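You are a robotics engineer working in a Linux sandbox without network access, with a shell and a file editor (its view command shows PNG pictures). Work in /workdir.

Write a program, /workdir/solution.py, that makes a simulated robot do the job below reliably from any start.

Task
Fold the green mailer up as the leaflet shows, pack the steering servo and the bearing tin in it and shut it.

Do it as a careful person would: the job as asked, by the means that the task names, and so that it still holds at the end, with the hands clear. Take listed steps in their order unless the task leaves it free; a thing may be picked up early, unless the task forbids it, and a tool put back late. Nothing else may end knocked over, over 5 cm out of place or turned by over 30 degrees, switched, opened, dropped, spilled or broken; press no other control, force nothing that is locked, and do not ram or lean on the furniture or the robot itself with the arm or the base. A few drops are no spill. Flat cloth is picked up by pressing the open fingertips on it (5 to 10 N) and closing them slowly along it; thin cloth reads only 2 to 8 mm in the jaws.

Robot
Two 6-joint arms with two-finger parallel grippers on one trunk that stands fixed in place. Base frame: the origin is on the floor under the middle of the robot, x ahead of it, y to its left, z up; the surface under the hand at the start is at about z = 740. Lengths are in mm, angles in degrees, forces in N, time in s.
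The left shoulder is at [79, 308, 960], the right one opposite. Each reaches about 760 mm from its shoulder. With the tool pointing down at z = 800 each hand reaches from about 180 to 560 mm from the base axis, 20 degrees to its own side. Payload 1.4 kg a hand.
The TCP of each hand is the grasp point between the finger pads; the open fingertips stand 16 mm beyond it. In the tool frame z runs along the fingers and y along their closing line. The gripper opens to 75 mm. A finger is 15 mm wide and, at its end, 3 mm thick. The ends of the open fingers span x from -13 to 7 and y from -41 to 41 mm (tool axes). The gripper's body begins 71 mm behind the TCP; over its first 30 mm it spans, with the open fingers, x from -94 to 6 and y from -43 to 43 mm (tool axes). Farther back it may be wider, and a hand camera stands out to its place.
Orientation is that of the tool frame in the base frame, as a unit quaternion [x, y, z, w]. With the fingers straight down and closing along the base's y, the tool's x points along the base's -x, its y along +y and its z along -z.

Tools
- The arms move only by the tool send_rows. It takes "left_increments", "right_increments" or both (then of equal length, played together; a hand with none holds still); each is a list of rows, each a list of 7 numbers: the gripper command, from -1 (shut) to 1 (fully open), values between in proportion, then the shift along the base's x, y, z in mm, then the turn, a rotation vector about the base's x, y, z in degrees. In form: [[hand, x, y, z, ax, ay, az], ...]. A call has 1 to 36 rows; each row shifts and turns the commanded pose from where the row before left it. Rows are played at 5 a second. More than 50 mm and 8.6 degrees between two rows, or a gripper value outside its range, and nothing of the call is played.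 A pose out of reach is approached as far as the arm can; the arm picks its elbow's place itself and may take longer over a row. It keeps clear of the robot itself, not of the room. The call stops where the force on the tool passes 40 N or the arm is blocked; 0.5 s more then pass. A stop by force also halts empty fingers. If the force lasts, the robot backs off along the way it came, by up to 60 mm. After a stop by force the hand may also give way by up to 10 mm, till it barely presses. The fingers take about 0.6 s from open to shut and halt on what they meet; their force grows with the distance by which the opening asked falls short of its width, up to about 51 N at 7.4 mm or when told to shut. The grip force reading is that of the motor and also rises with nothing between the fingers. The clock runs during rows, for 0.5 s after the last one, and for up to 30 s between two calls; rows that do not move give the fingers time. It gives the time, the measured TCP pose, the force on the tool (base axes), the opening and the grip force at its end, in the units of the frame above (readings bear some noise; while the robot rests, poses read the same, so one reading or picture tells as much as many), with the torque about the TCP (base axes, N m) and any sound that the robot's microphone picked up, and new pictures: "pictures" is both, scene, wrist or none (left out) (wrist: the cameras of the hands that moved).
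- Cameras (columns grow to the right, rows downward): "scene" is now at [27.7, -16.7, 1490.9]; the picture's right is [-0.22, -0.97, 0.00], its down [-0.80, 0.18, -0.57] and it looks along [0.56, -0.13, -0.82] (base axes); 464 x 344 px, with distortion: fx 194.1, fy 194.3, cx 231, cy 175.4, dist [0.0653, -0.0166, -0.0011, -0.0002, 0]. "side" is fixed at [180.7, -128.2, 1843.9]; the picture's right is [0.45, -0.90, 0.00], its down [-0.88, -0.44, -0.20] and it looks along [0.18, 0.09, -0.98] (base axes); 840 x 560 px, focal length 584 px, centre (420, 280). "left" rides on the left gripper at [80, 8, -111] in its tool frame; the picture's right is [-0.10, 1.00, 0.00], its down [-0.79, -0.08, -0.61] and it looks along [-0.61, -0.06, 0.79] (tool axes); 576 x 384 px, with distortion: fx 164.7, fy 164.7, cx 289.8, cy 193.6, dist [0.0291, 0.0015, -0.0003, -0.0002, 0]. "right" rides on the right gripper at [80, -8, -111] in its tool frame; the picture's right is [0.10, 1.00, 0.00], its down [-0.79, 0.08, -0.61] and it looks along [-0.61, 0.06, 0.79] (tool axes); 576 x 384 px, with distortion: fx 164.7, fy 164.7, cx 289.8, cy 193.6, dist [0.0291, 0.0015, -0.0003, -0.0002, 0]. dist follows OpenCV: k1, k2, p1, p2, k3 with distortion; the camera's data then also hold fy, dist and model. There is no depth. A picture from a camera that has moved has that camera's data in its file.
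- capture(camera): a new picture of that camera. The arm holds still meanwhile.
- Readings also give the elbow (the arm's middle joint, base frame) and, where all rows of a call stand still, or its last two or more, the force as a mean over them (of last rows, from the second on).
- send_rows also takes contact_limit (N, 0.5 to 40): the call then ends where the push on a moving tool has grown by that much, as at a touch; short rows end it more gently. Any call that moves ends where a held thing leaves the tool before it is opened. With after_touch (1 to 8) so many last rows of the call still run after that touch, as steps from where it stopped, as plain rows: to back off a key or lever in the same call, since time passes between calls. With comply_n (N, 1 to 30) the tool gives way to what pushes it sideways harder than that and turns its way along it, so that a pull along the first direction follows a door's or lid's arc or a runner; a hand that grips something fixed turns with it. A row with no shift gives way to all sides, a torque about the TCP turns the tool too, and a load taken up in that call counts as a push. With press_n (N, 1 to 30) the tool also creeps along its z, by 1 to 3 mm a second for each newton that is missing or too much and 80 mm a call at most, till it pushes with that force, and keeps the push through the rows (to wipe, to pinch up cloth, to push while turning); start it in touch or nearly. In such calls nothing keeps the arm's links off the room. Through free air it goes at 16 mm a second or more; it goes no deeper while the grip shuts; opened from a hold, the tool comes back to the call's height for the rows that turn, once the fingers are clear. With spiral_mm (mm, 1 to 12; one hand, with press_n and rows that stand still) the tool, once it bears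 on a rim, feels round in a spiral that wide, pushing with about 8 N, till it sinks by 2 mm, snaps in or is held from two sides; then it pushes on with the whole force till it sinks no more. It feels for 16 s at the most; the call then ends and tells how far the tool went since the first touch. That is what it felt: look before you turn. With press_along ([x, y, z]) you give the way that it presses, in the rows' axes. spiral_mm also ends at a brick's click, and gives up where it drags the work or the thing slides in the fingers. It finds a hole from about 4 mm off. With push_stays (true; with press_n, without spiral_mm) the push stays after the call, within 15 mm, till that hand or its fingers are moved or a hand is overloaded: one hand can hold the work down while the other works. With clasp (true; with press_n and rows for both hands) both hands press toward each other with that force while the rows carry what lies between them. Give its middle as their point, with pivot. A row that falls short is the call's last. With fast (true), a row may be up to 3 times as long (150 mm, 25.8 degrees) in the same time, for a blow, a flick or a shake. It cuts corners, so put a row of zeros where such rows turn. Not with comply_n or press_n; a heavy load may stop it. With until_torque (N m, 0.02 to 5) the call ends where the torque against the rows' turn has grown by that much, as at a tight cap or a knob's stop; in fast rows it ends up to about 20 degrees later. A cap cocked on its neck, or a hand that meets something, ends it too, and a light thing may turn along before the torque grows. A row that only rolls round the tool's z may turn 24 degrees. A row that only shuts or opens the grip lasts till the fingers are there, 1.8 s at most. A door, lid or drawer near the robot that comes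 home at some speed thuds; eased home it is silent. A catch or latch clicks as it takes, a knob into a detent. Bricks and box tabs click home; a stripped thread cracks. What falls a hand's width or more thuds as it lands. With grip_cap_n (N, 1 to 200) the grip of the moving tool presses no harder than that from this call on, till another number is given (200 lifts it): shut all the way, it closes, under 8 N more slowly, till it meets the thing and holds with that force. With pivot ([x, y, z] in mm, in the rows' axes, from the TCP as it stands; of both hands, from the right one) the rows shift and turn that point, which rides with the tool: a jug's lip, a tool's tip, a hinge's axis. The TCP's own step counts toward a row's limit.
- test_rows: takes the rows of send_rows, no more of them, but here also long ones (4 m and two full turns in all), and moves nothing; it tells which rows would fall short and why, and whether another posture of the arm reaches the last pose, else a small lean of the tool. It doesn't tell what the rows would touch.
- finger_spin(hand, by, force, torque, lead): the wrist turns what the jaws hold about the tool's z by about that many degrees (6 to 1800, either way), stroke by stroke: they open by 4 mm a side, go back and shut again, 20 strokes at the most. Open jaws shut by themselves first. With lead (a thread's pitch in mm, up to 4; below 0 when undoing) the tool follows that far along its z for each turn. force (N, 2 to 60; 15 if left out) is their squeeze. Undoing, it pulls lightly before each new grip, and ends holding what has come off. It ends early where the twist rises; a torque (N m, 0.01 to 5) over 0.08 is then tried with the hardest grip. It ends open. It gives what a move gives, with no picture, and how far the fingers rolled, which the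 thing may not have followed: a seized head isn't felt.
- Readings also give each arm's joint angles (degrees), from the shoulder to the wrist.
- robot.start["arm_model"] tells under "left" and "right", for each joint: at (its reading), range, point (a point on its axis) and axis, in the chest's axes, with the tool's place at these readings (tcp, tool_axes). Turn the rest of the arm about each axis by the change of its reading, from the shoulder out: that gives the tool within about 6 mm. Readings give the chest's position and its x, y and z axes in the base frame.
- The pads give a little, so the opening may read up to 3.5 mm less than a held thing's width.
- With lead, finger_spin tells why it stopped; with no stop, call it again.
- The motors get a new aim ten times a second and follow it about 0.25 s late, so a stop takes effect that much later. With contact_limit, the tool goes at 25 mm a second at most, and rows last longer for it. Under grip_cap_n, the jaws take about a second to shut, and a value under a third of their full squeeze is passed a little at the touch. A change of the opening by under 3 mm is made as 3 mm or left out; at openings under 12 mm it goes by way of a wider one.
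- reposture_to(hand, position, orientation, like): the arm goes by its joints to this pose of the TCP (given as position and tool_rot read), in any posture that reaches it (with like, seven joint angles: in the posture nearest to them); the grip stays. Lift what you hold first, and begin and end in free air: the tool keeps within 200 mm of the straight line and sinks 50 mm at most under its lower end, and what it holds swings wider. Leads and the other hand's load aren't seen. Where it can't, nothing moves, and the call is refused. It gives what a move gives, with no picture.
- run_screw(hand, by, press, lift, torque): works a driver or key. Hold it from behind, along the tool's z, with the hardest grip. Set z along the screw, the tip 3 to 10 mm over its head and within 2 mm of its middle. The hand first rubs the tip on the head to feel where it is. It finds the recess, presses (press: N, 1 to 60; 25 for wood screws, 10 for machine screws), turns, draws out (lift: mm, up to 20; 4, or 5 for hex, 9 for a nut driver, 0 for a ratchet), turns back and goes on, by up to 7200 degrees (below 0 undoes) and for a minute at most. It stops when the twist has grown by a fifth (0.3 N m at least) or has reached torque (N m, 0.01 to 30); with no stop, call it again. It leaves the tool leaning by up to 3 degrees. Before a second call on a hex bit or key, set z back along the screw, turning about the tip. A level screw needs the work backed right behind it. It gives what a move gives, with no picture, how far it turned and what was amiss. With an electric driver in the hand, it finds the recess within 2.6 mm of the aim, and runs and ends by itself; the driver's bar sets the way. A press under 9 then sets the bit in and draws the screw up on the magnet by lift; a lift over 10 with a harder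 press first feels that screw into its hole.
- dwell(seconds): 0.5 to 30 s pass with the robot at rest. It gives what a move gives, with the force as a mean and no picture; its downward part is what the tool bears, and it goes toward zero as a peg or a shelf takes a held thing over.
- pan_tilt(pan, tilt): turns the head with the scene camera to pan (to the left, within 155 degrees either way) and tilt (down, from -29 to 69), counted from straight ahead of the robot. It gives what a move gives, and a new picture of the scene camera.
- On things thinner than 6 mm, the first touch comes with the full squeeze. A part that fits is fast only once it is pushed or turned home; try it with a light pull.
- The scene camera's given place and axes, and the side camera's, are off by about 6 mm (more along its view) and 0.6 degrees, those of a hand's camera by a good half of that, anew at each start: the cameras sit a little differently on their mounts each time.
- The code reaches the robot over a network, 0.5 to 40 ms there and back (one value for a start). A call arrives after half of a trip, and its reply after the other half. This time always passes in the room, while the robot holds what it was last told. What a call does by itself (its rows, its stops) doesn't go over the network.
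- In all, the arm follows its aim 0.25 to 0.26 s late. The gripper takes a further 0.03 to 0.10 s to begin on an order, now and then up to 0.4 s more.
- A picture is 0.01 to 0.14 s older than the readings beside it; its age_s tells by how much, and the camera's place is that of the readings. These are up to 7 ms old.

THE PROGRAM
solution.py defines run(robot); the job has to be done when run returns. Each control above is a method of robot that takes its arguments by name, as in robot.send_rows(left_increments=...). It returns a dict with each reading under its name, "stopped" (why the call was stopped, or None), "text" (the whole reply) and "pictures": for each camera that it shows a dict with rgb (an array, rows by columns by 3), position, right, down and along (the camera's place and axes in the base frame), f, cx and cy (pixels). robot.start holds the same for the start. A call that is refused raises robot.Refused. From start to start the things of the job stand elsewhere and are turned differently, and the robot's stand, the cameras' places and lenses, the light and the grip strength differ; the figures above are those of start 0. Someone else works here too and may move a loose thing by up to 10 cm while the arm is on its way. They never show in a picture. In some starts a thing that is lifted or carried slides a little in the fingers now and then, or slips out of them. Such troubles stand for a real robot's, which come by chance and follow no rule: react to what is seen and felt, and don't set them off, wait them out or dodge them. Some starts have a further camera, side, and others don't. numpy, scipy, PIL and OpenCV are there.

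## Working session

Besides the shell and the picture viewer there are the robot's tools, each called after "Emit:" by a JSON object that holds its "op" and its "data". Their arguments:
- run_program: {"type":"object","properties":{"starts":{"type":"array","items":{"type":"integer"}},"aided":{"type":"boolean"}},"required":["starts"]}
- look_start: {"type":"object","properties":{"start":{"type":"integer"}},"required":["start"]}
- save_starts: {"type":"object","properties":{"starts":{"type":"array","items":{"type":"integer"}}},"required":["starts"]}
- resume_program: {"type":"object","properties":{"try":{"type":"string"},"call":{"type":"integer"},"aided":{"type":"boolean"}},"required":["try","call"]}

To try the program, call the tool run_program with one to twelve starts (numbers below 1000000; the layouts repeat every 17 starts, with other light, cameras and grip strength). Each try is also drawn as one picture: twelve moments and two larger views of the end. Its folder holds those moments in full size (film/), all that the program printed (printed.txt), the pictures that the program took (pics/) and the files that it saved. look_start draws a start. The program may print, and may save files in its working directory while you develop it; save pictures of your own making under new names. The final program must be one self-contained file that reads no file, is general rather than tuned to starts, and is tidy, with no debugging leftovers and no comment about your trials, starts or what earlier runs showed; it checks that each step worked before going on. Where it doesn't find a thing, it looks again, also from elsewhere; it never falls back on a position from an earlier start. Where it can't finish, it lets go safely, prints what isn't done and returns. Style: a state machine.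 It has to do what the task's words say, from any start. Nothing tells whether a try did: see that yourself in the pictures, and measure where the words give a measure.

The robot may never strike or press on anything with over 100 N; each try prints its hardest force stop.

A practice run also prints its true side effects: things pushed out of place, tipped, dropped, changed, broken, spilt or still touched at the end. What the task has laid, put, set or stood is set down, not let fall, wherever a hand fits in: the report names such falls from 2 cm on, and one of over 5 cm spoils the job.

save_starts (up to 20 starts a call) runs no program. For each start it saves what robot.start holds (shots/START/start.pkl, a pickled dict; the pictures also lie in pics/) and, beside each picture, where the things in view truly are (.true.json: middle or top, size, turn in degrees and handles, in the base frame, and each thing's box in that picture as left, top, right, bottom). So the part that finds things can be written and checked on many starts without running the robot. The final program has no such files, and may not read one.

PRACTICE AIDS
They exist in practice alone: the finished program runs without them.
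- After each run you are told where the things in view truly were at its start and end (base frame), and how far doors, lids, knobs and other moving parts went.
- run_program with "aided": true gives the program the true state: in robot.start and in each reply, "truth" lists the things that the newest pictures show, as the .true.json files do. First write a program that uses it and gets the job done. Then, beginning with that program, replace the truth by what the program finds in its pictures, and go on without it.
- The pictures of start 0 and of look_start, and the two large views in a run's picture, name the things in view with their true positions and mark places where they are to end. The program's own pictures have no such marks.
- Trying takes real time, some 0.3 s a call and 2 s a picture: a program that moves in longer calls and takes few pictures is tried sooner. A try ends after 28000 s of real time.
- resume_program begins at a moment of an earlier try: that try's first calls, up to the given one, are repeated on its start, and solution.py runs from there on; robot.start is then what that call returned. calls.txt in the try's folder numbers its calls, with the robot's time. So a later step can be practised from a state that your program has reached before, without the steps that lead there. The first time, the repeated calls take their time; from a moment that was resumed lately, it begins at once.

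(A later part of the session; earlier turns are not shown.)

```bash
cd /workdir && cp solution.py old/final_097.py && cat src/k_job.py src/j_pack.py src/z_run.py
```

```text
# ------------------------------------------------------------------ the state machine

class Job(Packing):
    """A state is the name of a method with its arguments.

        learn -> inspect -> a step -> inspect -> ... -> done
        any state, on trouble -> recover -> inspect
        any state, once its tries are used up -> give_up

    The state inspect checks in new pictures what the last step has done, and picks the next one by that."""

    USUAL_TRIES = 4
    TRIES = dict(slide=10, spin=5, crack_front=8, shift=10, seek=8, clear=6, pack=6, inspect=150, recover=25)

    def __init__(self, robot):
        super().__init__(robot)
        self.state, self.tries = ("learn",), Counter()
        self.troubles = (Trouble, robot.Refused, ValueError)  # the last from a fit or a path that has no solution

    def run(self):
        while self.state[0] not in ("done", "give_up"):
            self.state = self.step(*self.state)
        self.finish()

    def step(self, name, *arguments):
        """Runs a state and gives the next one."""
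        key = (name, *[a for a in arguments if isinstance(a, (Hand, Thing))])
        self.tries[key] += 1
        if self.tries[key] > self.TRIES.get(name, self.USUAL_TRIES):
            return "give_up", name
        try:
            return getattr(self, name)(*arguments) or ("inspect",)
        except self.troubles as trouble:
            print(f"{name}: {trouble}")
            return ("recover",)

    def let_go(self):
        """Sets down what is held, opens the jaws and gets the hands clear."""
        if self.held:
            self.put_back()
        openings = {hand: min(hand.width + 14, 75) if hand.width > 1 else 0 for hand in self.hands}
        self.rig.move({hand: [Way(push=RELAXED), Way(opening=opening, rows=3)] for hand, opening in openings.items()},
                      grip_cap_n=FULL_GRIP)
        self.park(*self.hands)

    def finish(self):
        """Gets the hands clear and tells how far the job has got."""
        for _ in range(self.USUAL_TRIES):
            try:
                self.let_go()
                break
            except self.troubles as trouble:
                print(f"letting go: {trouble}")
        if self.state[0] == "done":
            print("The mailer is folded, packed and shut.")
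            return
        undone = ["folding the box"] * (len(self.locked) < 2)
        undone += [f"packing the {thing.name}" for thing in self.things if thing not in self.packed]
        print(f"Gave up at the step {self.state[1]}. Not done: {', '.join(undone + ['shutting the lid'])}.")

    def recover(self):
        """Lets go and finds the mailer again from afar."""
        self.upset = True
        self.let_go()
        self.rig.agree()
        if self.table is None:
            return ("learn",)
        self.mailer = search_place(self.mailer, [self.rig.survey()])
        return ("inspect",)

    def inspect(self):
        """Looks at the mailer with all three cameras and gives the first step that is still to do."""
        self.note_packed(self.observe(*self.hands))
        if self.mailer.tipped:
            return ("raise_back",) if abs(self.mailer.axes[1, 1]) > 0.8 else ("set_upright",)
        return self.next_flat() or self.next_wall() or self.next_lid() or ("done",)

    def off(self, goal, distance, angle):
        """Whether the mailer lies farther than that from where it is wanted."""
        return norm(goal.origin - self.mailer.origin) > distance or abs(wrap(goal.yaw - self.mailer.yaw)) > angle

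    def short_of(self, crease, good, enough, *key):
        """Whether a crease needs more folding: below good at first, below enough after two tries."""
        return self.mailer.angles[crease] < (good if self.tries[key] < 2 else enough)

    def next_flat(self):
        """The steps for which the mailer lies sideways."""
        angles = self.mailer.angles
        if angles["back"] > 22:
            return None
        for thing in self.things:
            if thing.place is None:
                return "seek", thing
            if abs(thing.place[1]) < ASIDE - 30:
                return "clear", thing
        goal = self.sideways()
        if angles["front"] < 45 and self.off(goal, 20, 180):
            return ("slide",)
        if angles["front"] < 45 and self.off(goal, np.inf, 7):
            return ("spin",)
        if angles["front"] < 6:
            return ("crack_front",)
        if self.short_of("front", 78, 70, "fold_front"):
            return ("fold_front",)
        if angles["back"] > 5:
            return ("raise_back",)
        return ("shift", goal) if self.off(goal, 30, 10) else ("crack_back",)

    def next_wall(self):
        """The steps that make the box, with its lid at the back."""
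        angles = self.mailer.angles
        if len(self.locked) == 2:
            return None
        bare = all(angles[name] < 45 for name in CREASES if "ear" in name)
        if bare and self.short_of("back", 78, 68, "fold_back"):
            goal = self.work_place(-90, 362)
            return ("shift", goal) if self.off(goal, 18, 6) else ("fold_back",)
        goal = self.work_place(-90, 400)
        if self.off(goal, 15, 5):
            return "shift", goal
        open_sides = [hand for hand in (self.right, self.left) if hand not in self.locked]
        for hand in open_sides:
            walls = [wall for wall in ("back", "front")
                     if self.short_of(f"{wall}_ear{hand.mark}", 68, 55, "fold_ears", hand)]
            if walls:
                return "fold_ears", hand, walls
        return "make_side", open_sides[0]

    def next_lid(self):
        """Packing and shutting."""
        angles = self.mailer.angles
        if angles["lid"] > 68:
            return ("press_lid", self.right) if angles["lid"] < 85 else None
        if angles["lid"] > 15:
            return ("open_lid",)
        goal = self.work_place(-90, 400)
        if self.off(goal, 20, 6):
            return "shift", goal
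        for hand in (self.right, self.left):
            if self.short_of("wing" + hand.mark, 84, 78, "fold_wing", hand):
                return "fold_wing", hand
        for thing in self.things:
            if thing not in self.packed:
                return "seek" if thing.place is None else "pack", thing
        return ("crack_tuck",) if angles["tuck"] < 28 else ("shut",)


# ------------------------------------------------------------------ steps: the things

GRIP_HEIGHT = 7.5  # of the fingertips over what a thing lies on
ASIDE = 435  # how far to the side a thing is well clear of the turning blank


class Packing(Closing):
    """Finding the things, putting them out of the way, and putting them in the box."""

    def seek(self, thing):
        """Looks over the table with the scene camera, then with each hand's."""
        self.park(*self.hands)
        if thing.spot(self.rig.survey(), vec(450, 0), 600, 4):
            return
        for hand in self.hands:
            for x, y in ((380, 400), (450, 260), (300, 230)):
                lookout = hand.eased(vec(x, y * hand.side, TABLE + 200), posture(hand.side, 10, 0, 30), 0)
                self.go(hand, lookout, Way(rows=2), pace=40)
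                if thing.spot(self.rig.look(hand), vec(x + 100, (y - 100) * hand.side), 250, 3):
                    return
            self.park(hand)
        raise Trouble(f"the {thing.name} isn't in sight")

    def grasp_on(self, hand, thing, heading):
        """A waypoint for taking the thing, across its width if the arm can, with the fingers sloping toward heading."""

        def cost(angle):
            askew = abs(wrap(2 * angle)) / 2
            return min(askew, 115 - askew) * (not thing.round) - heading @ turn(EZ, thing.yaw + angle) @ EX

        for way in [turn(EZ, thing.yaw + angle) @ EX for angle in sorted(range(0, 360, 15), key=cost)]:
            grasp = Way(thing.place + way + GRIP_HEIGHT * EZ, frame(0.7 * way - EZ, -way), 70)
            above = grasp._replace(tip=grasp.tip + 80 * EZ)
            if hand.reaches([grasp, above], 8) and (above.tip + above.tool @ CAMERA)[0] > STAND + 60:
                return grasp
        raise Trouble(f"the {thing.name} is out of reach")

    def pick(self, thing):
        """Looks at the thing from just above till it lies as aimed at, and takes it. Gives the hand."""
        hand = self.left if thing.place[1] > self.mailer.origin[1] else self.right
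        apart = thing.place - self.mailer.origin
        to_mailer = -np.interp(norm(apart), [200, 350], [1.5, 0]) * apart / max(norm(apart), 1)
        grasp = self.grasp_on(hand, thing, EX + to_mailer)
        self.approach(hand, grasp.tip + 90 * EZ, grasp.tool, grasp.opening)
        for _ in range(5):
            self.go(hand, Way(grasp.tip + 42 * EZ, grasp.tool), Way(rows=1))
            self.rig.settle([hand])
            view, aimed = self.rig.look(hand), grasp
            if not (thing.spot(view, thing.place, 130, 2) and thing.spot(view, thing.place, 10, 1)):
                raise Trouble(f"the {thing.name} isn't where it was seen")
            grasp = self.grasp_on(hand, thing, aimed.tool[:, 2])
            if norm(grasp.tip - aimed.tip) < 6 and norm(to_rotvec(grasp.tool @ aimed.tool.T)) < 16:
                break
        else:
            raise Trouble(f"the {thing.name} doesn't lie still")
        self.go(hand, Way(grasp.tip + 24 * EZ, grasp.tool, rows=3), Way(grasp.tip, rows=4), Way(rows=1))
        self.held = hand, thing, grasp
        self.carry(Way(opening=0, rows=2), Way(rows=5), grip_cap_n=20)
        return hand

    def carry(self, *ways, **options):
        """Moves the hand that holds a thing and checks that it still does."""
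        hand, thing, _ = self.held
        self.go(hand, *ways, **options)
        if not thing.narrowest < hand.width < 62:
            self.held, thing.place = None, None
            raise Trouble(f"the {thing.name} isn't in the jaws")

    def set_down(self, tip):
        """Lowers the held thing onto what lies under it, lets go and rises."""
        hand, thing, _ = self.held
        self.carry(Way(tip - EZ, rows=4), Way(rows=1))
        self.held, thing.place = None, vec(*tip[:2], TABLE)
        thing.yaw = np.degrees(np.arctan2(*hand.aimed()[1][1::-1, 0]))
        self.go(hand, Way(opening=hand.width + 10, rows=1), Way(rows=3))
        self.go(hand, Way(tip + 30 * EZ), Way(tip + 75 * EZ), grip_cap_n=FULL_GRIP)

    def clear(self, thing):
        """Carries a thing, just over the table, to a free place at the side."""
        hand = self.pick(thing)
        grid, room = self.table.grid, self.table.room
        cramped, in_the_way = np.maximum(0, 70 - room), np.maximum(0, ASIDE - hand.side * grid[..., 1])
        far = norm(grid - vec(405, ASIDE * hand.side, TABLE), axis=2)
        awkward = np.maximum(0, abs(grid[..., 0] - 430) - 35)
        cost = 5 * cramped + 8 * in_the_way + 0.3 * far + 3 * awkward
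        spot = grid[np.unravel_index(cost.argmin(), cost.shape)] + GRIP_HEIGHT * EZ
        self.carry(Way(hand.aimed()[0] + 12 * EZ, rows=3),
                   Way(spot + 12 * EZ, posture(hand.side, 0, 35, 0)), Way(rows=1))
        self.set_down(spot)

    def in_box(self, thing):
        if len(self.locked) < 2 or thing.place is None:
            return False
        return (abs(self.mailer.to_own(thing.place)[:2]) < (80, 52)).all()

    def note_packed(self, scene):
        """Counts a thing as packed once the scene camera shows it in the box."""
        for thing in self.things:
            if thing not in self.packed and self.in_box(thing):
                thing.spot(scene, self.mailer.origin, 75, 2, 0.2)
                if self.in_box(thing):
                    self.packed[thing] = self.mailer.to_own(thing.place)[0]

    def pack(self, thing):
        """Carries a thing over the side wall, ahead of the lid's wing, and sets it down in a free half of the box."""
        m, hand = self.mailer, self.pick(thing)
        s, taken = -hand.side, list(self.packed.values())
        x, steep = 27 * (-np.sign(taken[0]) if taken else s), self.lean(hand, 0, 21, 0)
        beside, over, within, spot = m.to_world([(190 * s, -45, 98), (x, -45, 98), (x, -10, 78),
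                                                 (x, 3, CARD + GRIP_HEIGHT)])
        tip, _ = hand.aimed()
        rise = 14 if s * m.to_own(tip)[0] > 190 else 86
        self.carry(Way(tip + rise * EZ, rows=4),
                   Way(vec(beside[0] + 25, beside[1], tip[2] + rise), self.lean(hand, 0, 35, 0)))
        self.carry(Way(beside, steep), Way(rows=1))
        self.confirm(hand)
        self.carry(Way(over), Way(rows=1), Way(within, self.lean(hand, -7 * np.sign(x * s), 35, 0)),
                   Way(spot + 18 * EZ), Way(rows=1), pace=15)
        self.rig.settle([hand], 2.5)
        self.set_down(spot)
        self.go(hand, Way(over, steep), Way(beside))

    def put_back(self):
        """Sets a held thing down where it was taken from."""
        hand, _, grasp = self.held
        tip, _ = hand.aimed()
        self.carry(Way(vec(*tip[:2], TABLE + 92)), Way(vec(*grasp.tip[:2], TABLE + 92)),
                   Way(grasp.tip + 20 * EZ, grasp.tool))
        self.set_down(grasp.tip)


def run(robot):
    Job(robot).run()
```

View /workdir/runs/097_start3002/film.png

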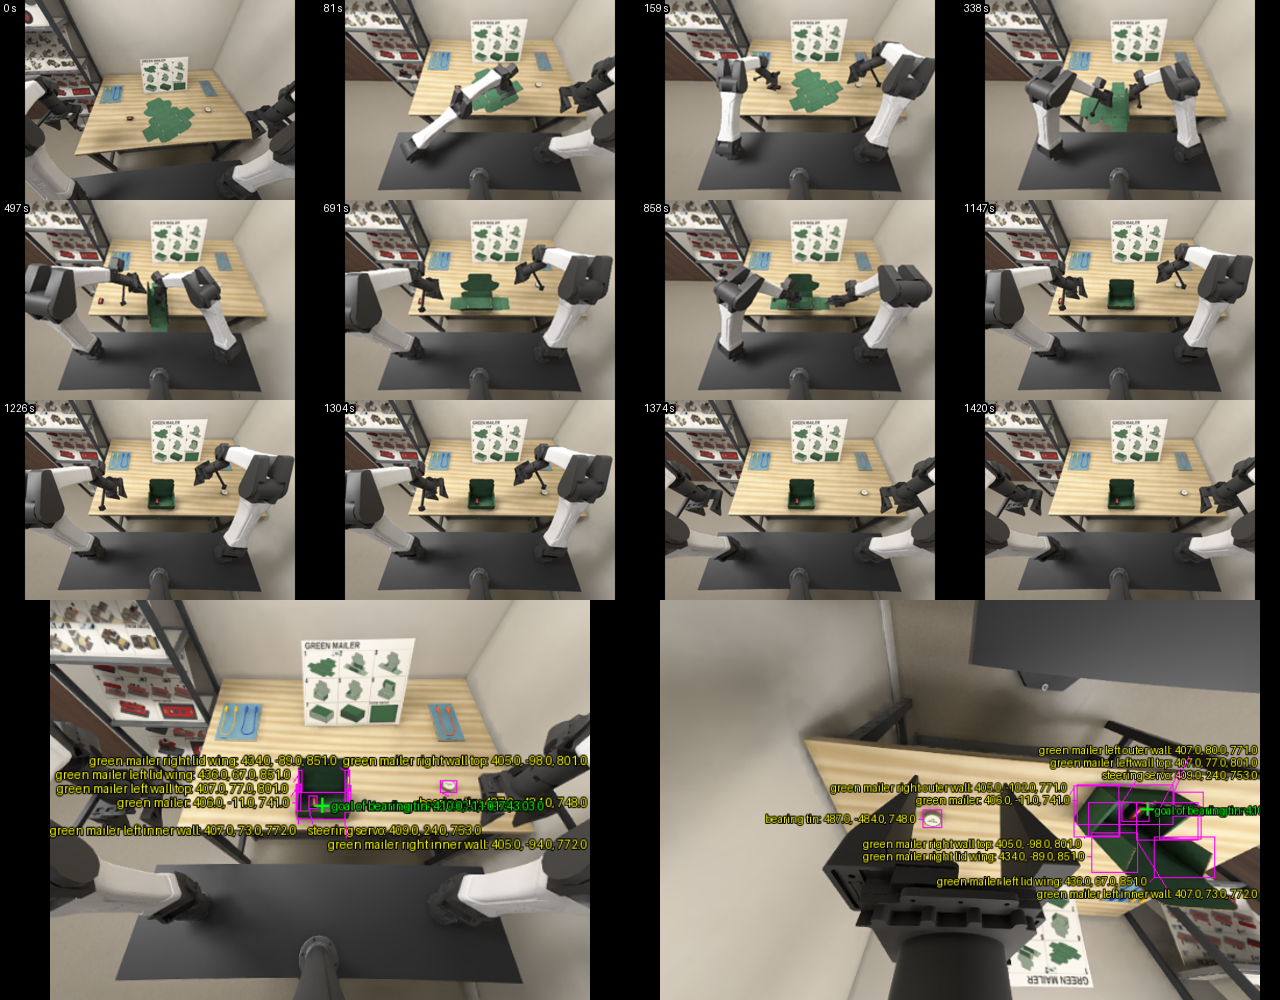

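View /workdir/runs/097_start3008/film.png

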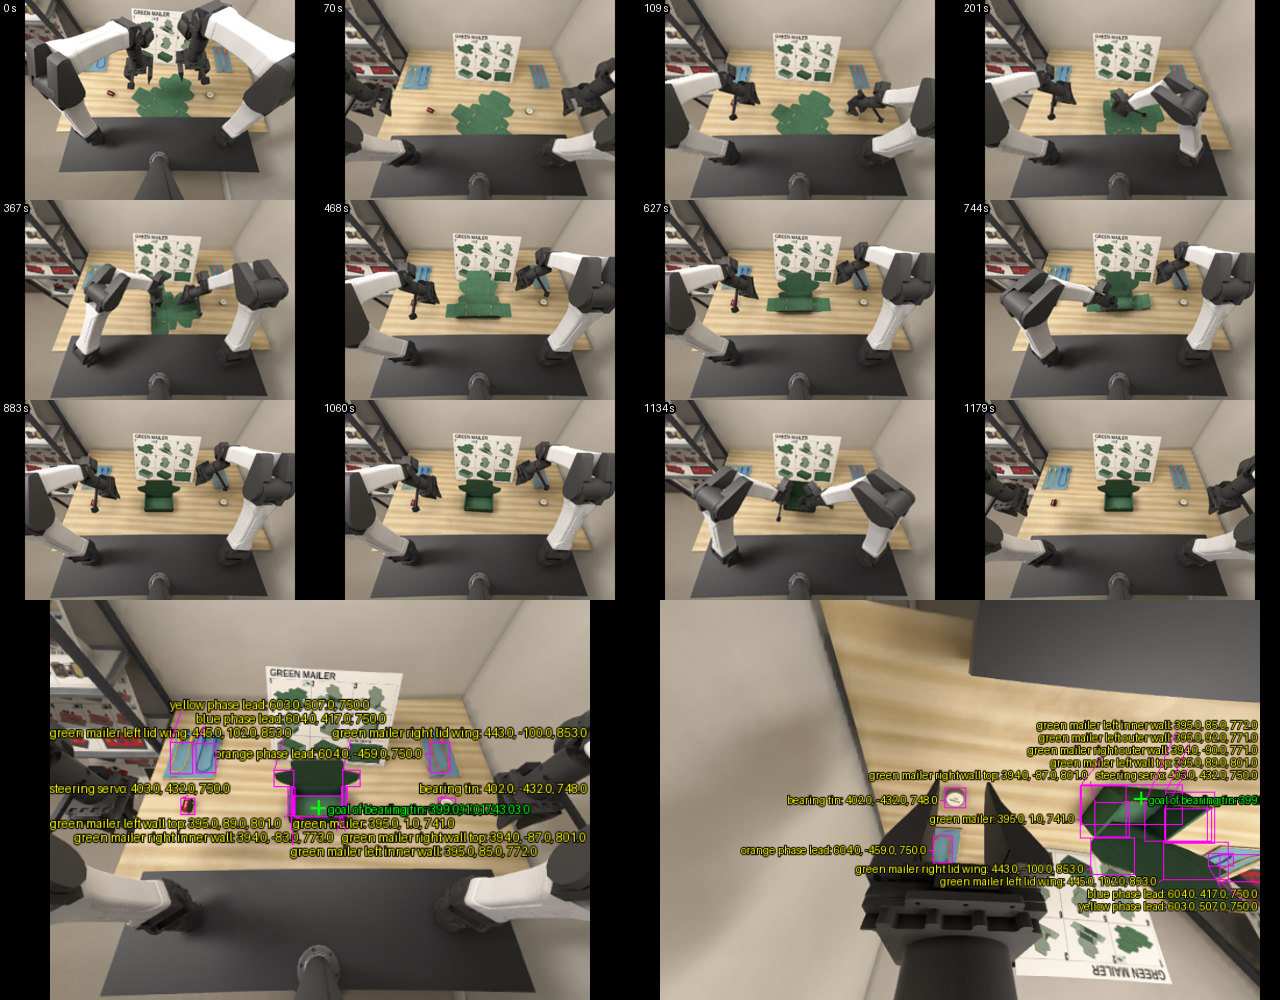

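```bash
cd /workdir && cat src/f_bench.py src/h_fold.py
```

```text
# ------------------------------------------------------------------ what all steps share

RELAXED = np.zeros(3)
FULL_GRIP = 200
LEAFLET_SLOPE = 0.2  # it stands at the back of the table and leans away
DETOURS = [vec(x, 0, z) for x, z in ((0, 0), (0, 35), (-35, 0), (-35, 35), (0, 70),
                                     (-70, 0), (-70, 50), (0, 110), (35, 35))]


def stand_off(tool, normal):
    """How far the shut fingertips reach from TIP along a normal."""
    return 6 * abs(tool[:, 0] @ normal) + 3 * abs(tool[:, 1] @ normal)


def pad_reach(tool, across, normal):
    """How far one open finger, whose back looks across, reaches from the end of its pad along a normal."""
    return 6 * abs(tool[:, 0] @ normal) + max(0, -3 * across @ normal)


def toward(axis, way):
    """The axis or its opposite, whichever points along the way."""
    return axis if axis @ way > 0 else -axis


class Bench:
    """The rig, what is known of the table and the things on it, and the moves that all steps are made of."""

    def __init__(self, robot):
        self.rig = Rig(robot)
        self.left, self.right = self.hands = self.rig.hands
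        self.mailer, self.table, self.things = None, None, things_to_pack()
        self.locked = set()  # the hands whose side walls have clicked home
        self.last_seen = dict.fromkeys(CREASES, 0)  # the creases' angles in the latest pictures
        self.upset = False  # whether trouble may have changed any crease since
        self.held = None  # a hand, the thing in it and where it was taken
        self.packed = {}  # the things seen in the box, and where they lie along it

    def other(self, hand):
        return self.right if hand is self.left else self.left

    def lid_side(self):
        """The hand that the lid points to while the mailer lies sideways."""
        return self.left if self.mailer.axes[1, 1] > 0 else self.right

    def outward(self, hand):
        """The way from the box to a hand's side, while the lid is at the back."""
        return -hand.side * self.mailer.axes[:, 0]

    def lean(self, hand, inward, ahead, bearing):
        """A posture that is square to the mailer."""
        return turn(EZ, (self.mailer.yaw + 45) % 90 - 45) @ posture(hand.side, inward, ahead, bearing)

    def go(self, hand, *ways, **options):
        self.rig.move({hand: ways}, **options)

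    def clearance(self, hand, ways):
        """How near the hand comes, along these waypoints, to the card, the robot and what stands at the back."""
        try:
            middles, radii = hand.balls(*hand.trace(ways, 20, 7)[:2])
        except Trouble:
            return -np.inf
        other, (x, y, z) = self.other(hand), middles.T
        their_middles, their_radii = other.balls(other.aim[None], vec(other.opening))
        gaps = [(norm(middles[:, None] - their_middles, axis=2) - their_radii).min(1) - 15, z - TABLE + 15,
                np.hypot(np.maximum(x - STAND, 0), np.maximum(z - STAND_TOP, 0))]
        if self.mailer:
            gaps.append(cKDTree(self.mailer.cloud()).query(middles)[0])
            gaps.append(np.maximum(self.table.far + LEAFLET_SLOPE * (z - TABLE) - x, abs(y) - 260))
        return (np.min(gaps, 0) - radii).min()

    def route(self, hand, before, first, last, after):
        """Waypoints from first to last, straight or by the least detour that keeps clear, between other waypoints."""
        best = (-np.inf, [*before, first, last, *after])
        for rank, detour in enumerate(DETOURS):
            middle = [hand.eased(way.tip + detour, way.tool, way.opening) for way in (first, last)] if rank else []
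            ways = [*before, first, *middle, last, *after]
            score = min(self.clearance(hand, ways), 25) - rank
            if score > best[0]:
                best = score, ways
            if best[0] >= 24 - rank:
                break
        return best[1]

    def withdraw(self, goals):
        """Draws each hand back along its fingers, then out to its side, then to its goal."""
        paths = {}
        for hand, goal in goals.items():
            tip, tool = hand.aimed()
            clear = tip - tool[:, 2] * np.clip((TABLE + 80 - tip[2]) / max(-tool[2, 2], 0.1), 0, 130)
            clear[0] = max(clear[0], STAND + 55)
            aside = vec(min(clear[0], 400), goal.tip[1], max(clear[2], goal.tip[2] - 30))
            first, last = hand.eased(clear, tool), hand.eased(aside, tool)
            paths[hand] = self.route(hand, [Way(push=RELAXED)], first, last, [goal, Way(rows=2)])
        self.rig.move(paths, pace=40, grip_cap_n=FULL_GRIP)

    def park(self, *hands):
        """Takes hands out of the scene camera's view of the table."""
        self.withdraw({hand: Way(vec(240, 440 * hand.side, TABLE + 210), posture(hand.side, 0, 0, 0))
                       for hand in hands})

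    def stand_by(self, *hands):
        """Takes hands to where their cameras see all of the mailer, and no wall edge-on for both."""
        m, goals = self.mailer, {}
        for hand in hands:
            out = 230 + 70 * max(0, hand.side * m.axes[1, 1]) + max(0, hand.side * m.origin[1])
            ahead, lean = (80, (35, 12, 42)) if hand is self.right and m.axes[0, 1] > 0.7 else (-20, (25, 15, 0))
            spot = vec(np.clip(m.origin[0], 355, 420) + ahead, hand.side * out, TABLE + 130)
            goals[hand] = hand.eased(spot, posture(hand.side, *lean))
        self.withdraw(goals)

    def observe(self, *hands):
        """Finds the mailer's place and creases anew. Gives the scene camera's view."""
        self.stand_by(*hands)
        m, views = self.mailer, [self.rig.survey()] + [self.rig.look(hand) for hand in hands]
        fixed = [name + hand.mark for hand in self.locked for name in LOCKED] + ["front", "back"] * bool(self.locked)
        changed = {name: angle for name, angle in self.last_seen.items() if abs(angle - m.angles[name]) > 3}
        doubtful = [name for name in CREASES if name not in fixed and (self.upset or name in changed)]
        as_before = m.copy(**{name: changed[name] for name in doubtful if name in changed})
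        found = recognise([m, as_before] if changed else [m], views, doubtful, fixed)
        if share_seen(found, views) < 0.93 and found.angles["front"] > 45 and not self.locked:
            rocked = [Mailer(m.origin, m.yaw, {**m.angles, "back": back}, not m.tipped) for back in (15, 30)]
            found = recognise(rocked, views, ["back"], fixed)
        if share_seen(found, views) < 0.93:
            raise Trouble("the mailer doesn't look as expected")
        self.mailer, self.last_seen, self.upset = found, dict(found.angles), False
        return views[0]

    def confirm(self, hand):
        """Checks with a hand's camera that the mailer still lies where it was seen."""
        views = [self.rig.look(hand)]
        found = search_place(self.mailer, views)
        better = agreement(found, views) > 1.07 * agreement(self.mailer, views) + 500
        if better and norm(found.origin - self.mailer.origin) + 2 * abs(found.yaw - self.mailer.yaw) > 10:
            raise Trouble("the mailer has moved")

    def approach(self, hand, tip, tool, opening):
        """Turns the hand where it stands, then brings it in."""
        first, last = hand.eased(hand.aimed()[0], tool, opening), hand.eased(tip, tool)
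        self.go(hand, *self.route(hand, [], first, last, [Way(rows=2)]), pace=40)

    def descend(self, hand, tip, tool, run_up):
        """Comes down from above and along the fingers to a place just short of a touch."""
        self.go(hand, Way(tip - run_up * tool[:, 2], tool), Way(tip, rows=4), Way(rows=1))
        self.rig.settle([hand])

    def press(self, hand, spot, tool, force, check=True):
        """Holds the card down at a spot with shut fingers."""
        self.approach(hand, spot + 85 * EZ, tool, 0)
        if check:
            self.confirm(hand)
        self.go(hand, Way(spot + 8 * EZ, tool, rows=5), Way(rows=1))
        self.rig.settle([hand], 2.5)
        self.go(hand, Way(spot, rows=2), Way(push=-force * EZ), Way(rows=1))

    def lift_off(self, hand, height):
        """Ends a press and draws the hand back along its fingers."""
        tip, tool = hand.aimed()
        back = [tip + 5 * EZ + tool[:, 2] * rise / tool[2, 2] for rise in (3, height - 5)]
        self.go(hand, Way(push=RELAXED, rows=4), Way(back[0], rows=2), hand.eased(back[1], tool))

    def grip_front(self, hand, x, depth, tool, opening=40, upright=False, cap=FULL_GRIP, check=True):
        """Takes the front wall by its faces, and sets it upright if asked. Gives the place of the grip."""
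        m = self.mailer
        spot = m.point("front", x, depth - 113, CARD / 2)
        above = spot - (depth + 14) * tool[:, 2]
        self.approach(hand, vec(*(above - 25 * tool[:, 2])[:2], TABLE + 100), tool, opening)
        if check:
            self.confirm(hand)
        self.descend(hand, above, tool, 25)
        if upright:
            m.angles["front"] = 88
        held = m.point("front", x, depth - 113, CARD / 2)
        self.go(hand, Way(spot, rows=4), Way(held, opening=0, rows=3), Way(rows=3), grip_cap_n=cap)
        if not 1 < hand.width < 9:
            raise Trouble("the front wall isn't in the jaws")
        return held

    def release_front(self, hand):
        tip, tool = hand.aimed()
        self.go(hand, Way(push=RELAXED, rows=2), Way(opening=26, rows=3), Way(tip - 40 * tool[:, 2]),
                grip_cap_n=FULL_GRIP)

    def behind(self, crease, angle, panel, x, y, tool, effort=1, gap=0):
        """A waypoint with the shut fingers on a panel's outer face, pushing a crease to that angle."""
        m = self.mailer.copy(**{crease: angle})
        spot, normal, (pivot, axis) = m.point(panel, x, y), m.normal(panel), m.crease(crease)
        tip = spot - normal * (stand_off(tool, normal) + gap)
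        tip[2] = max(tip[2], TABLE + 1 + stand_off(tool, EZ))
        moment = CREASE_LENGTHS[crease.rstrip("RL")] * 1.3 * np.radians(0.45 * angle + 4)
        return Way(tip, tool, push=effort * normal * moment / (np.cross(spot - pivot, normal) @ axis), rows=1)

    def tipping(self, crease, tip, tool, follow):
        """Waypoints, by angle and force, that tip the box about a crease whose panel is held down."""
        pivot, axis = self.mailer.crease(crease)

        def way(angle, force):
            lever = turn(-axis, angle) @ (tip - pivot)
            push = force * unit(np.cross(-axis, lever))
            return Way(pivot + lever, turn(-axis, follow * angle) @ tool, push=push, rows=1)
        return way


# ------------------------------------------------------------------ steps: folding
# A crease holds stiffly till it cracks, and then springs back by about two fifths. So each one is
# cracked first, then folded far beyond its angle and held there for a while.

class Folding(Layout):
    """The front and back walls, the ears and the rolled side walls."""

    def crack_front(self):
        """Pinches the front wall between its edge and the base, and rocks the hand to bend it up."""
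        m, hand = self.mailer, self.lid_side()
        x, axis, inward = -35 * np.sign(m.axes[0, 0]), -m.axes[:, 0], m.axes[:, 1]

        def pinch(angle, gap=0):
            heel = m.to_world([x, np.interp(angle, [12, 25], [-49, -52]), 2.5])
            edge = m.copy(front=angle).point("front", x, -113 - gap)
            tool = frame(toward(np.cross(axis, edge - heel), -EZ), x * m.axes[:, 0])
            return (heel + edge) / 2, tool, (heel - edge) / 2

        def rocked(angle):
            tip, tool, to_heel = pinch(angle)
            lift = np.interp(angle, [0, 17, 25, 35], [0, 6, 5, 2.5])
            on_heel = load(-(np.interp(angle, [26, 38], [22, 14]) + lift) * EZ, to_heel)
            on_edge = load(lift * turn(axis, angle) @ EZ + 5 * inward, -to_heel)
            return Way(tip, tool, push=on_heel + on_edge, rows=1)

        tip, tool, to_heel = pinch(0, 6)
        self.approach(hand, tip + 70 * EZ, tool, 70)
        self.confirm(hand)
        self.descend(hand, tip + 8 * EZ, tool, 20)
        self.go(hand, Way(tip, rows=2), Way(push=load(-7 * EZ, 0.3 * to_heel)), Way(rows=1))
        tip, tool, to_heel = pinch(0)
        bearing_down = load(-22 * EZ, 0.8 * to_heel) + load(5 * inward)
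        self.go(hand, Way(tip, tool, 58, rows=4), Way(rows=2), Way(push=bearing_down, rows=4), grip_cap_n=5)
        self.go(hand, Way(opening=45, rows=1), Way(rows=3), *map(rocked, range(2, 39, 4)), grip_cap_n=15)
        self.go(hand, Way(opening=72, push=RELAXED, rows=4), Way(hand.aimed()[0] + 60 * EZ), grip_cap_n=FULL_GRIP)
        m.angles["front"] = 10

    def fold_front(self):
        """Holds the base down, gets under the cracked front wall and pushes it up and over."""
        m, holder = self.mailer, self.lid_side()
        hand, x = self.other(holder), 40 * np.sign(m.axes[0, 0])
        tool = self.lean(hand, 40, 0, 0)

        def way(angle, effort=1):
            return self.behind("front", angle, "front", x, -100, tool, effort)

        self.press(holder, m.to_world([0, 40, CARD]), self.lean(holder, 35, 10, 30), 15)
        self.approach(hand, m.to_world([x, -151, 90]), tool, 0)
        self.descend(hand, m.to_world([x, -125, 6]), tool, 40)
        self.go(hand, Way(m.to_world([x, -98, 4]), rows=4), Way(rows=1))
        self.go(hand, *map(way, np.linspace(15, 148, 30)), Way(rows=2))
        self.rig.wait(20)
        m.angles["front"] = 85
        self.go(hand, *[way(a, 0) for a in range(140, 59, -8)], Way(m.to_world([x, -110, 90])))
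        self.lift_off(holder, 80)

    def crack_back(self):
        """Holds the back wall down and tips the base up by the front wall."""
        m, holder = self.mailer, self.lid_side()
        hand = self.other(holder)
        tool = self.over_front(hand, 0)
        self.press(holder, m.to_world([0, 88, CARD]), self.lean(holder, 48, 9, -8), 18)
        grip = self.grip_front(hand, -24 * np.sign(m.axes[0, 0]), 26, tool, check=False)
        way = self.tipping("back", grip, tool, 0.42)
        self.go(hand, *[way(a, np.interp(a, [0, 16, 28], [0, 3.5, 1.2])) for a in np.arange(2, 41, 2.5)], Way(rows=2))
        self.rig.wait(5)
        self.go(hand, *[way(a, 0) for a in np.linspace(36, 20, 5)], Way(opening=30, rows=3))
        tip, tool = hand.aimed()
        self.rig.move({hand: [hand.eased(tip + 45 * EZ - 15 * m.axes[:, 1], tool)],
                       holder: [Way(push=RELAXED, rows=4), Way(m.to_world([0, 110, 70]))]})
        return ("raise_back",)

    def raise_back(self):
        """Holds the base down, which lifts the cracked lid, and raises the lid from under its far end."""
        m, hand = self.mailer, self.lid_side()
        holder, far = self.other(hand), np.sign(m.axes[0, 0])

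        def way(angle, effort=1):
            tool = self.lean(hand, np.interp(angle, [25, 70], [50, 55]), 10, 0)
            return self.behind("back", angle, "tuck", 10 * far, 232, tool, effort)

        self.press(holder, m.to_world([15 * far, 15, CARD]), self.lean(holder, 15, 5, 0), 15, check=False)
        m.tipped, m.angles["back"] = False, max(m.angles["back"], 10)
        self.observe(hand)
        m = self.mailer
        if m.angles["back"] < 4:
            raise Trouble("the lid still lies flat")
        self.approach(hand, m.to_world([-15 * far, 295, 70]), way(0).tool, 0)
        self.go(hand, Way(m.to_world([-15 * far, 290, 10])), Way(rows=1))
        self.rig.settle([hand])
        self.go(hand, Way(m.to_world([-15 * far, 285, 5])), Way(m.to_world([10 * far, 238, 5]), rows=5), Way(rows=1))
        self.go(hand, *map(way, range(9, 88, 3)), Way(rows=2))
        self.rig.wait(15)
        m.angles["back"] = 46
        self.go(hand, *[way(a, 0) for a in range(82, 36, -5)], Way(m.to_world([-15 * far, 270, 110])))
        self.lift_off(holder, 100)

    def set_upright(self):
        """Presses the base of a tipped box back onto the table."""
        m, hand = self.mailer, self.other(self.lid_side())
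        self.press(hand, m.to_world([0, 15, CARD]), self.lean(hand, 15, 5, 0), 10)
        m.tipped = False
        self.lift_off(hand, 100)

    def fold_back(self):
        """Holds a side flap down and pushes the back wall up and over by the lid."""
        m, hand, holder = self.mailer, self.left, self.right

        def way(angle, effort=1, gap=0):
            ahead, bearing = np.interp(angle, [40, 90], [8.6, -5.2]), np.interp(angle, [40, 80, 140], [-15, -8, -42])
            x, tool = np.interp(angle, [65, 100], [-100, -50]), self.lean(hand, 60, ahead, bearing)
            pushing = self.behind("back", angle, "lid", x, 172, tool, effort, gap)
            down = -m.copy(back=angle).placements()["back"][0][:, 1]
            return pushing._replace(push=pushing.push + 0.5 * norm(pushing.push) * down)

        start, out = min(m.angles["back"], 65), self.outward(hand)
        self.press(holder, m.to_world([113, -29, CARD]), self.lean(holder, 52, 3, -2), 21)
        first = way(start - 10, 0, 4)
        self.approach(hand, first.tip + 70 * out + 15 * EZ, first.tool, 0)
        self.go(hand, Way(first.tip, rows=5), *map(way, np.arange(start - 6, 151, 4)), Way(rows=2))
        self.rig.wait(20)
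        m.angles["back"] = 85
        self.go(hand, *[way(a, 0) for a in range(144, 69, -6)], Way(way(72).tip + 90 * out + 10 * EZ))
        self.lift_off(holder, 50)

    def fold_ears(self, hand, walls):
        """Holds the base down and pushes the ears of these walls in, on a hand's side."""
        m, holder, s, out = self.mailer, self.other(hand), -hand.side, 45 * self.outward(hand)

        def way(wall, angle, effort=1, gap=0):
            name = wall + "_ear" + hand.mark
            y, leans = (72, [-20, 5, 17]) if wall == "back" else (-72, [22, 0, -12])
            tool = self.lean(hand, np.interp(angle, [30, 90], [28, 36]), np.interp(angle, [20, 90, 135], leans), -78)
            return self.behind(name, angle, name, 125 * s, y, tool, effort, gap)

        self.press(holder, m.to_world([-20 * s, 10, CARD]), self.lean(holder, 35, 12, 88), 15)
        for wall in walls:
            first = way(wall, 0, 0, 9)
            if wall == walls[0]:
                self.approach(hand, first.tip + 1.3 * out + 50 * EZ, first.tool, 0)
            self.descend(hand, first.tip + out, first.tool, 10)
            self.go(hand, Way(first.tip, rows=4), Way(rows=1), *[way(wall, a) for a in range(0, 139, 6)], Way(rows=2))
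            self.rig.wait(12)
            m.angles[wall + "_ear" + hand.mark] = 84
            self.go(hand, *[way(wall, a, 0) for a in range(130, 59, -10)], Way(way(wall, 60).tip + 1.3 * out + 10 * EZ))
        self.lift_off(holder, 8)

    def make_side(self, hand):
        """Raises a side wall, rolls it over the ears and clicks its tabs into the base."""
        holder, outer = self.other(hand), "outer" + hand.mark
        tool, cracked = self.lean(holder, 30, 6, 90), self.mailer.angles[outer] > 9
        if not cracked:
            self.press(hand, self.mailer.to_world([-128 * hand.side, -10, CARD]), self.lean(hand, 50, 36, -27), 12)
        grip = self.grip_front(holder, 47 * hand.side, 20, tool, upright=True, check=cracked)
        if not cracked:
            self.crack_side(hand, self.tipping(outer, grip, tool, 0.8))
        self.go(holder, Way(push=-8 * EZ), Way(rows=1))
        self.observe(hand)
        if self.mailer.angles[outer] < 6:
            raise Trouble(f"the {hand.hand} side flap still lies flat")
        if self.mailer.angles["back"] < 82:
            self.right_back(hand)
        self.roll_side(hand)
        self.click_side(hand)
        self.release_front(holder)

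    def crack_side(self, hand, way):
        """Tips the box by its front wall while the hand holds its side flap down."""
        m, tipper, s = self.mailer, self.other(hand), -hand.side
        self.go(tipper, *[way(a, np.interp(a, [0, 16, 28], [0, 3, 2])) for a in np.arange(2, 48, 2.5)], Way(rows=2))
        self.rig.wait(6)
        self.go(tipper, *[way(a, 0) for a in np.linspace(43, 24, 5)])
        self.go(hand, Way(push=RELAXED, rows=4), Way(m.to_world([130 * s, -14, 28]), rows=3), Way(rows=1),
                Way(m.to_world([165 * s, -30, 60]), rows=3), Way(m.to_world([220 * s, -10, 110])))
        self.go(tipper, *[way(a, 0) for a in np.linspace(20, 0, 6)])
        m.angles["outer" + hand.mark] = 14

    def right_back(self, hand):
        """Pushes the back wall upright by a wing, so that the side wall can roll over its ear."""
        m, out, tool = self.mailer, self.outward(hand), self.lean(hand, 55, -5, -10)

        def way(angle, effort, gap=0):
            return self.behind("back", angle, "wing" + hand.mark, -103 * hand.side, 168, tool, effort, gap)

        first = way(min(m.angles["back"], 76) - 6, 0, 3)
        self.approach(hand, first.tip + 60 * out, tool, 0)
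        self.go(hand, Way(first.tip, rows=4), *[way(a, 0.3) for a in range(72, 93, 4)], Way(rows=2))
        m.angles["back"] = 86
        self.go(hand, *[way(a, 0) for a in range(88, 75, -4)], Way(way(76, 0).tip + 90 * out))

    def roll_side(self, hand):
        """One finger carries the flap's end up, over and down; the other comes down outside the wall."""
        m, s, out = self.mailer, -hand.side, self.outward(hand)
        outer, top, inner = [name + hand.mark for name in ("outer", "top", "inner")]

        def way(a):
            """The three creases fold one after the other, by a degrees in all."""
            rolled = m.copy(**{outer: min(a, 91), top: np.clip(a - 91, 0, 90), inner: max(a - 181, 0)})
            tool = self.lean(hand, np.interp(a, [30, 90, 165, 200, 240], [50, 42, 35, 15, 0]),
                             np.interp(a, [25, 70], [8, 30]), np.interp(a, [90, 200], [-10, 0]))
            normal, across = rolled.normal(inner), toward(tool[:, 1], out)
            pad = rolled.point(inner, 197 * s, -8) - normal * pad_reach(tool, across, normal)
            pad[2] = max(pad[2] - np.interp(a, [215, 240, 255], [0, 4, 0]), TABLE + 6 + stand_off(tool, EZ))
            room = (92.2 + np.interp(a, [180, 215, 245, 270], [14, 8, 6, 0]) - s * m.to_own(pad)[0]) / (across @ out)
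            opening = np.interp(a, [45, 95], [0, 72]) if a < 150 else np.clip(room, 0, 72)
            force = np.interp(a, [10, 90, 112, 125, 180], [0.3, 1, 3.5, 1.8, 2.5]) * normal
            if a > 181:
                force = np.interp(a, [180, 200, 215, 240], [2.5, 4, 2.5, 0]) * normal * EZ
            return Way(pad + across * opening / 2, tool, opening, force, rows=1)

        start = min(m.angles[outer], 60)
        first = way(start - 7)
        self.approach(hand, first.tip + 50 * out + 70 * EZ, first.tool, first.opening)
        self.go(hand, Way(first.tip + 45 * out + 4 * EZ), Way(first.tip + 38 * out, rows=2))
        self.go(hand, Way(first.tip, rows=5), Way(rows=1))
        for stretch in ((start - 3, 90, 22), (95, 165, 15), (169, 200, 9), (206, 245, 8)):
            self.go(hand, *map(way, np.linspace(*stretch)), Way(rows=2))
        m.angles.update({name + hand.mark: angle for name, angle in LOCKED.items()}, front=89, back=89)

    def click_side(self, hand):
        """Squeezes the double wall, then slides down it with an ever lighter grip till its tabs click."""
        m, tool = self.mailer, self.lean(hand, 0, 30, 0)

        def astride(width, height, opening, push=0, rows=2):
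            return Way(m.to_world([-hand.side * (92.2 - width / 2), -8, height]), tool, opening, -push * EZ, rows)

        self.rig.heard = ""
        self.go(hand, astride(28, 22, 28), astride(20, 22, 20), astride(10, 22, 0), Way(rows=5), grip_cap_n=FULL_GRIP)
        for grip in (8, 9, 12, 6, 15):
            self.go(hand, astride(10, 22, 0, 10), astride(10, 12, 0, min(2 * grip, 20), rows=6), Way(rows=2),
                    grip_cap_n=grip)
            if self.rig.heard.count("click") >= 2:
                break
            self.go(hand, astride(10, 16, 0), Way(opening=15, rows=1), Way(rows=4), astride(12, 24, 15))
            self.go(hand, astride(10, 22, 0), Way(rows=6))
        if "click" in self.rig.heard:
            self.locked.add(hand)
        self.go(hand, astride(10, 22, 0), astride(10, 24, 35), Way(rows=2))
        clear = hand.aimed()[0] + 62 * EZ - 15 * m.axes[:, 1]
        aside = clear + 110 * self.outward(hand) + 18 * EZ
        self.go(hand, Way(clear), Way(aside, self.lean(hand, 15, 15, 0)), grip_cap_n=FULL_GRIP)
```

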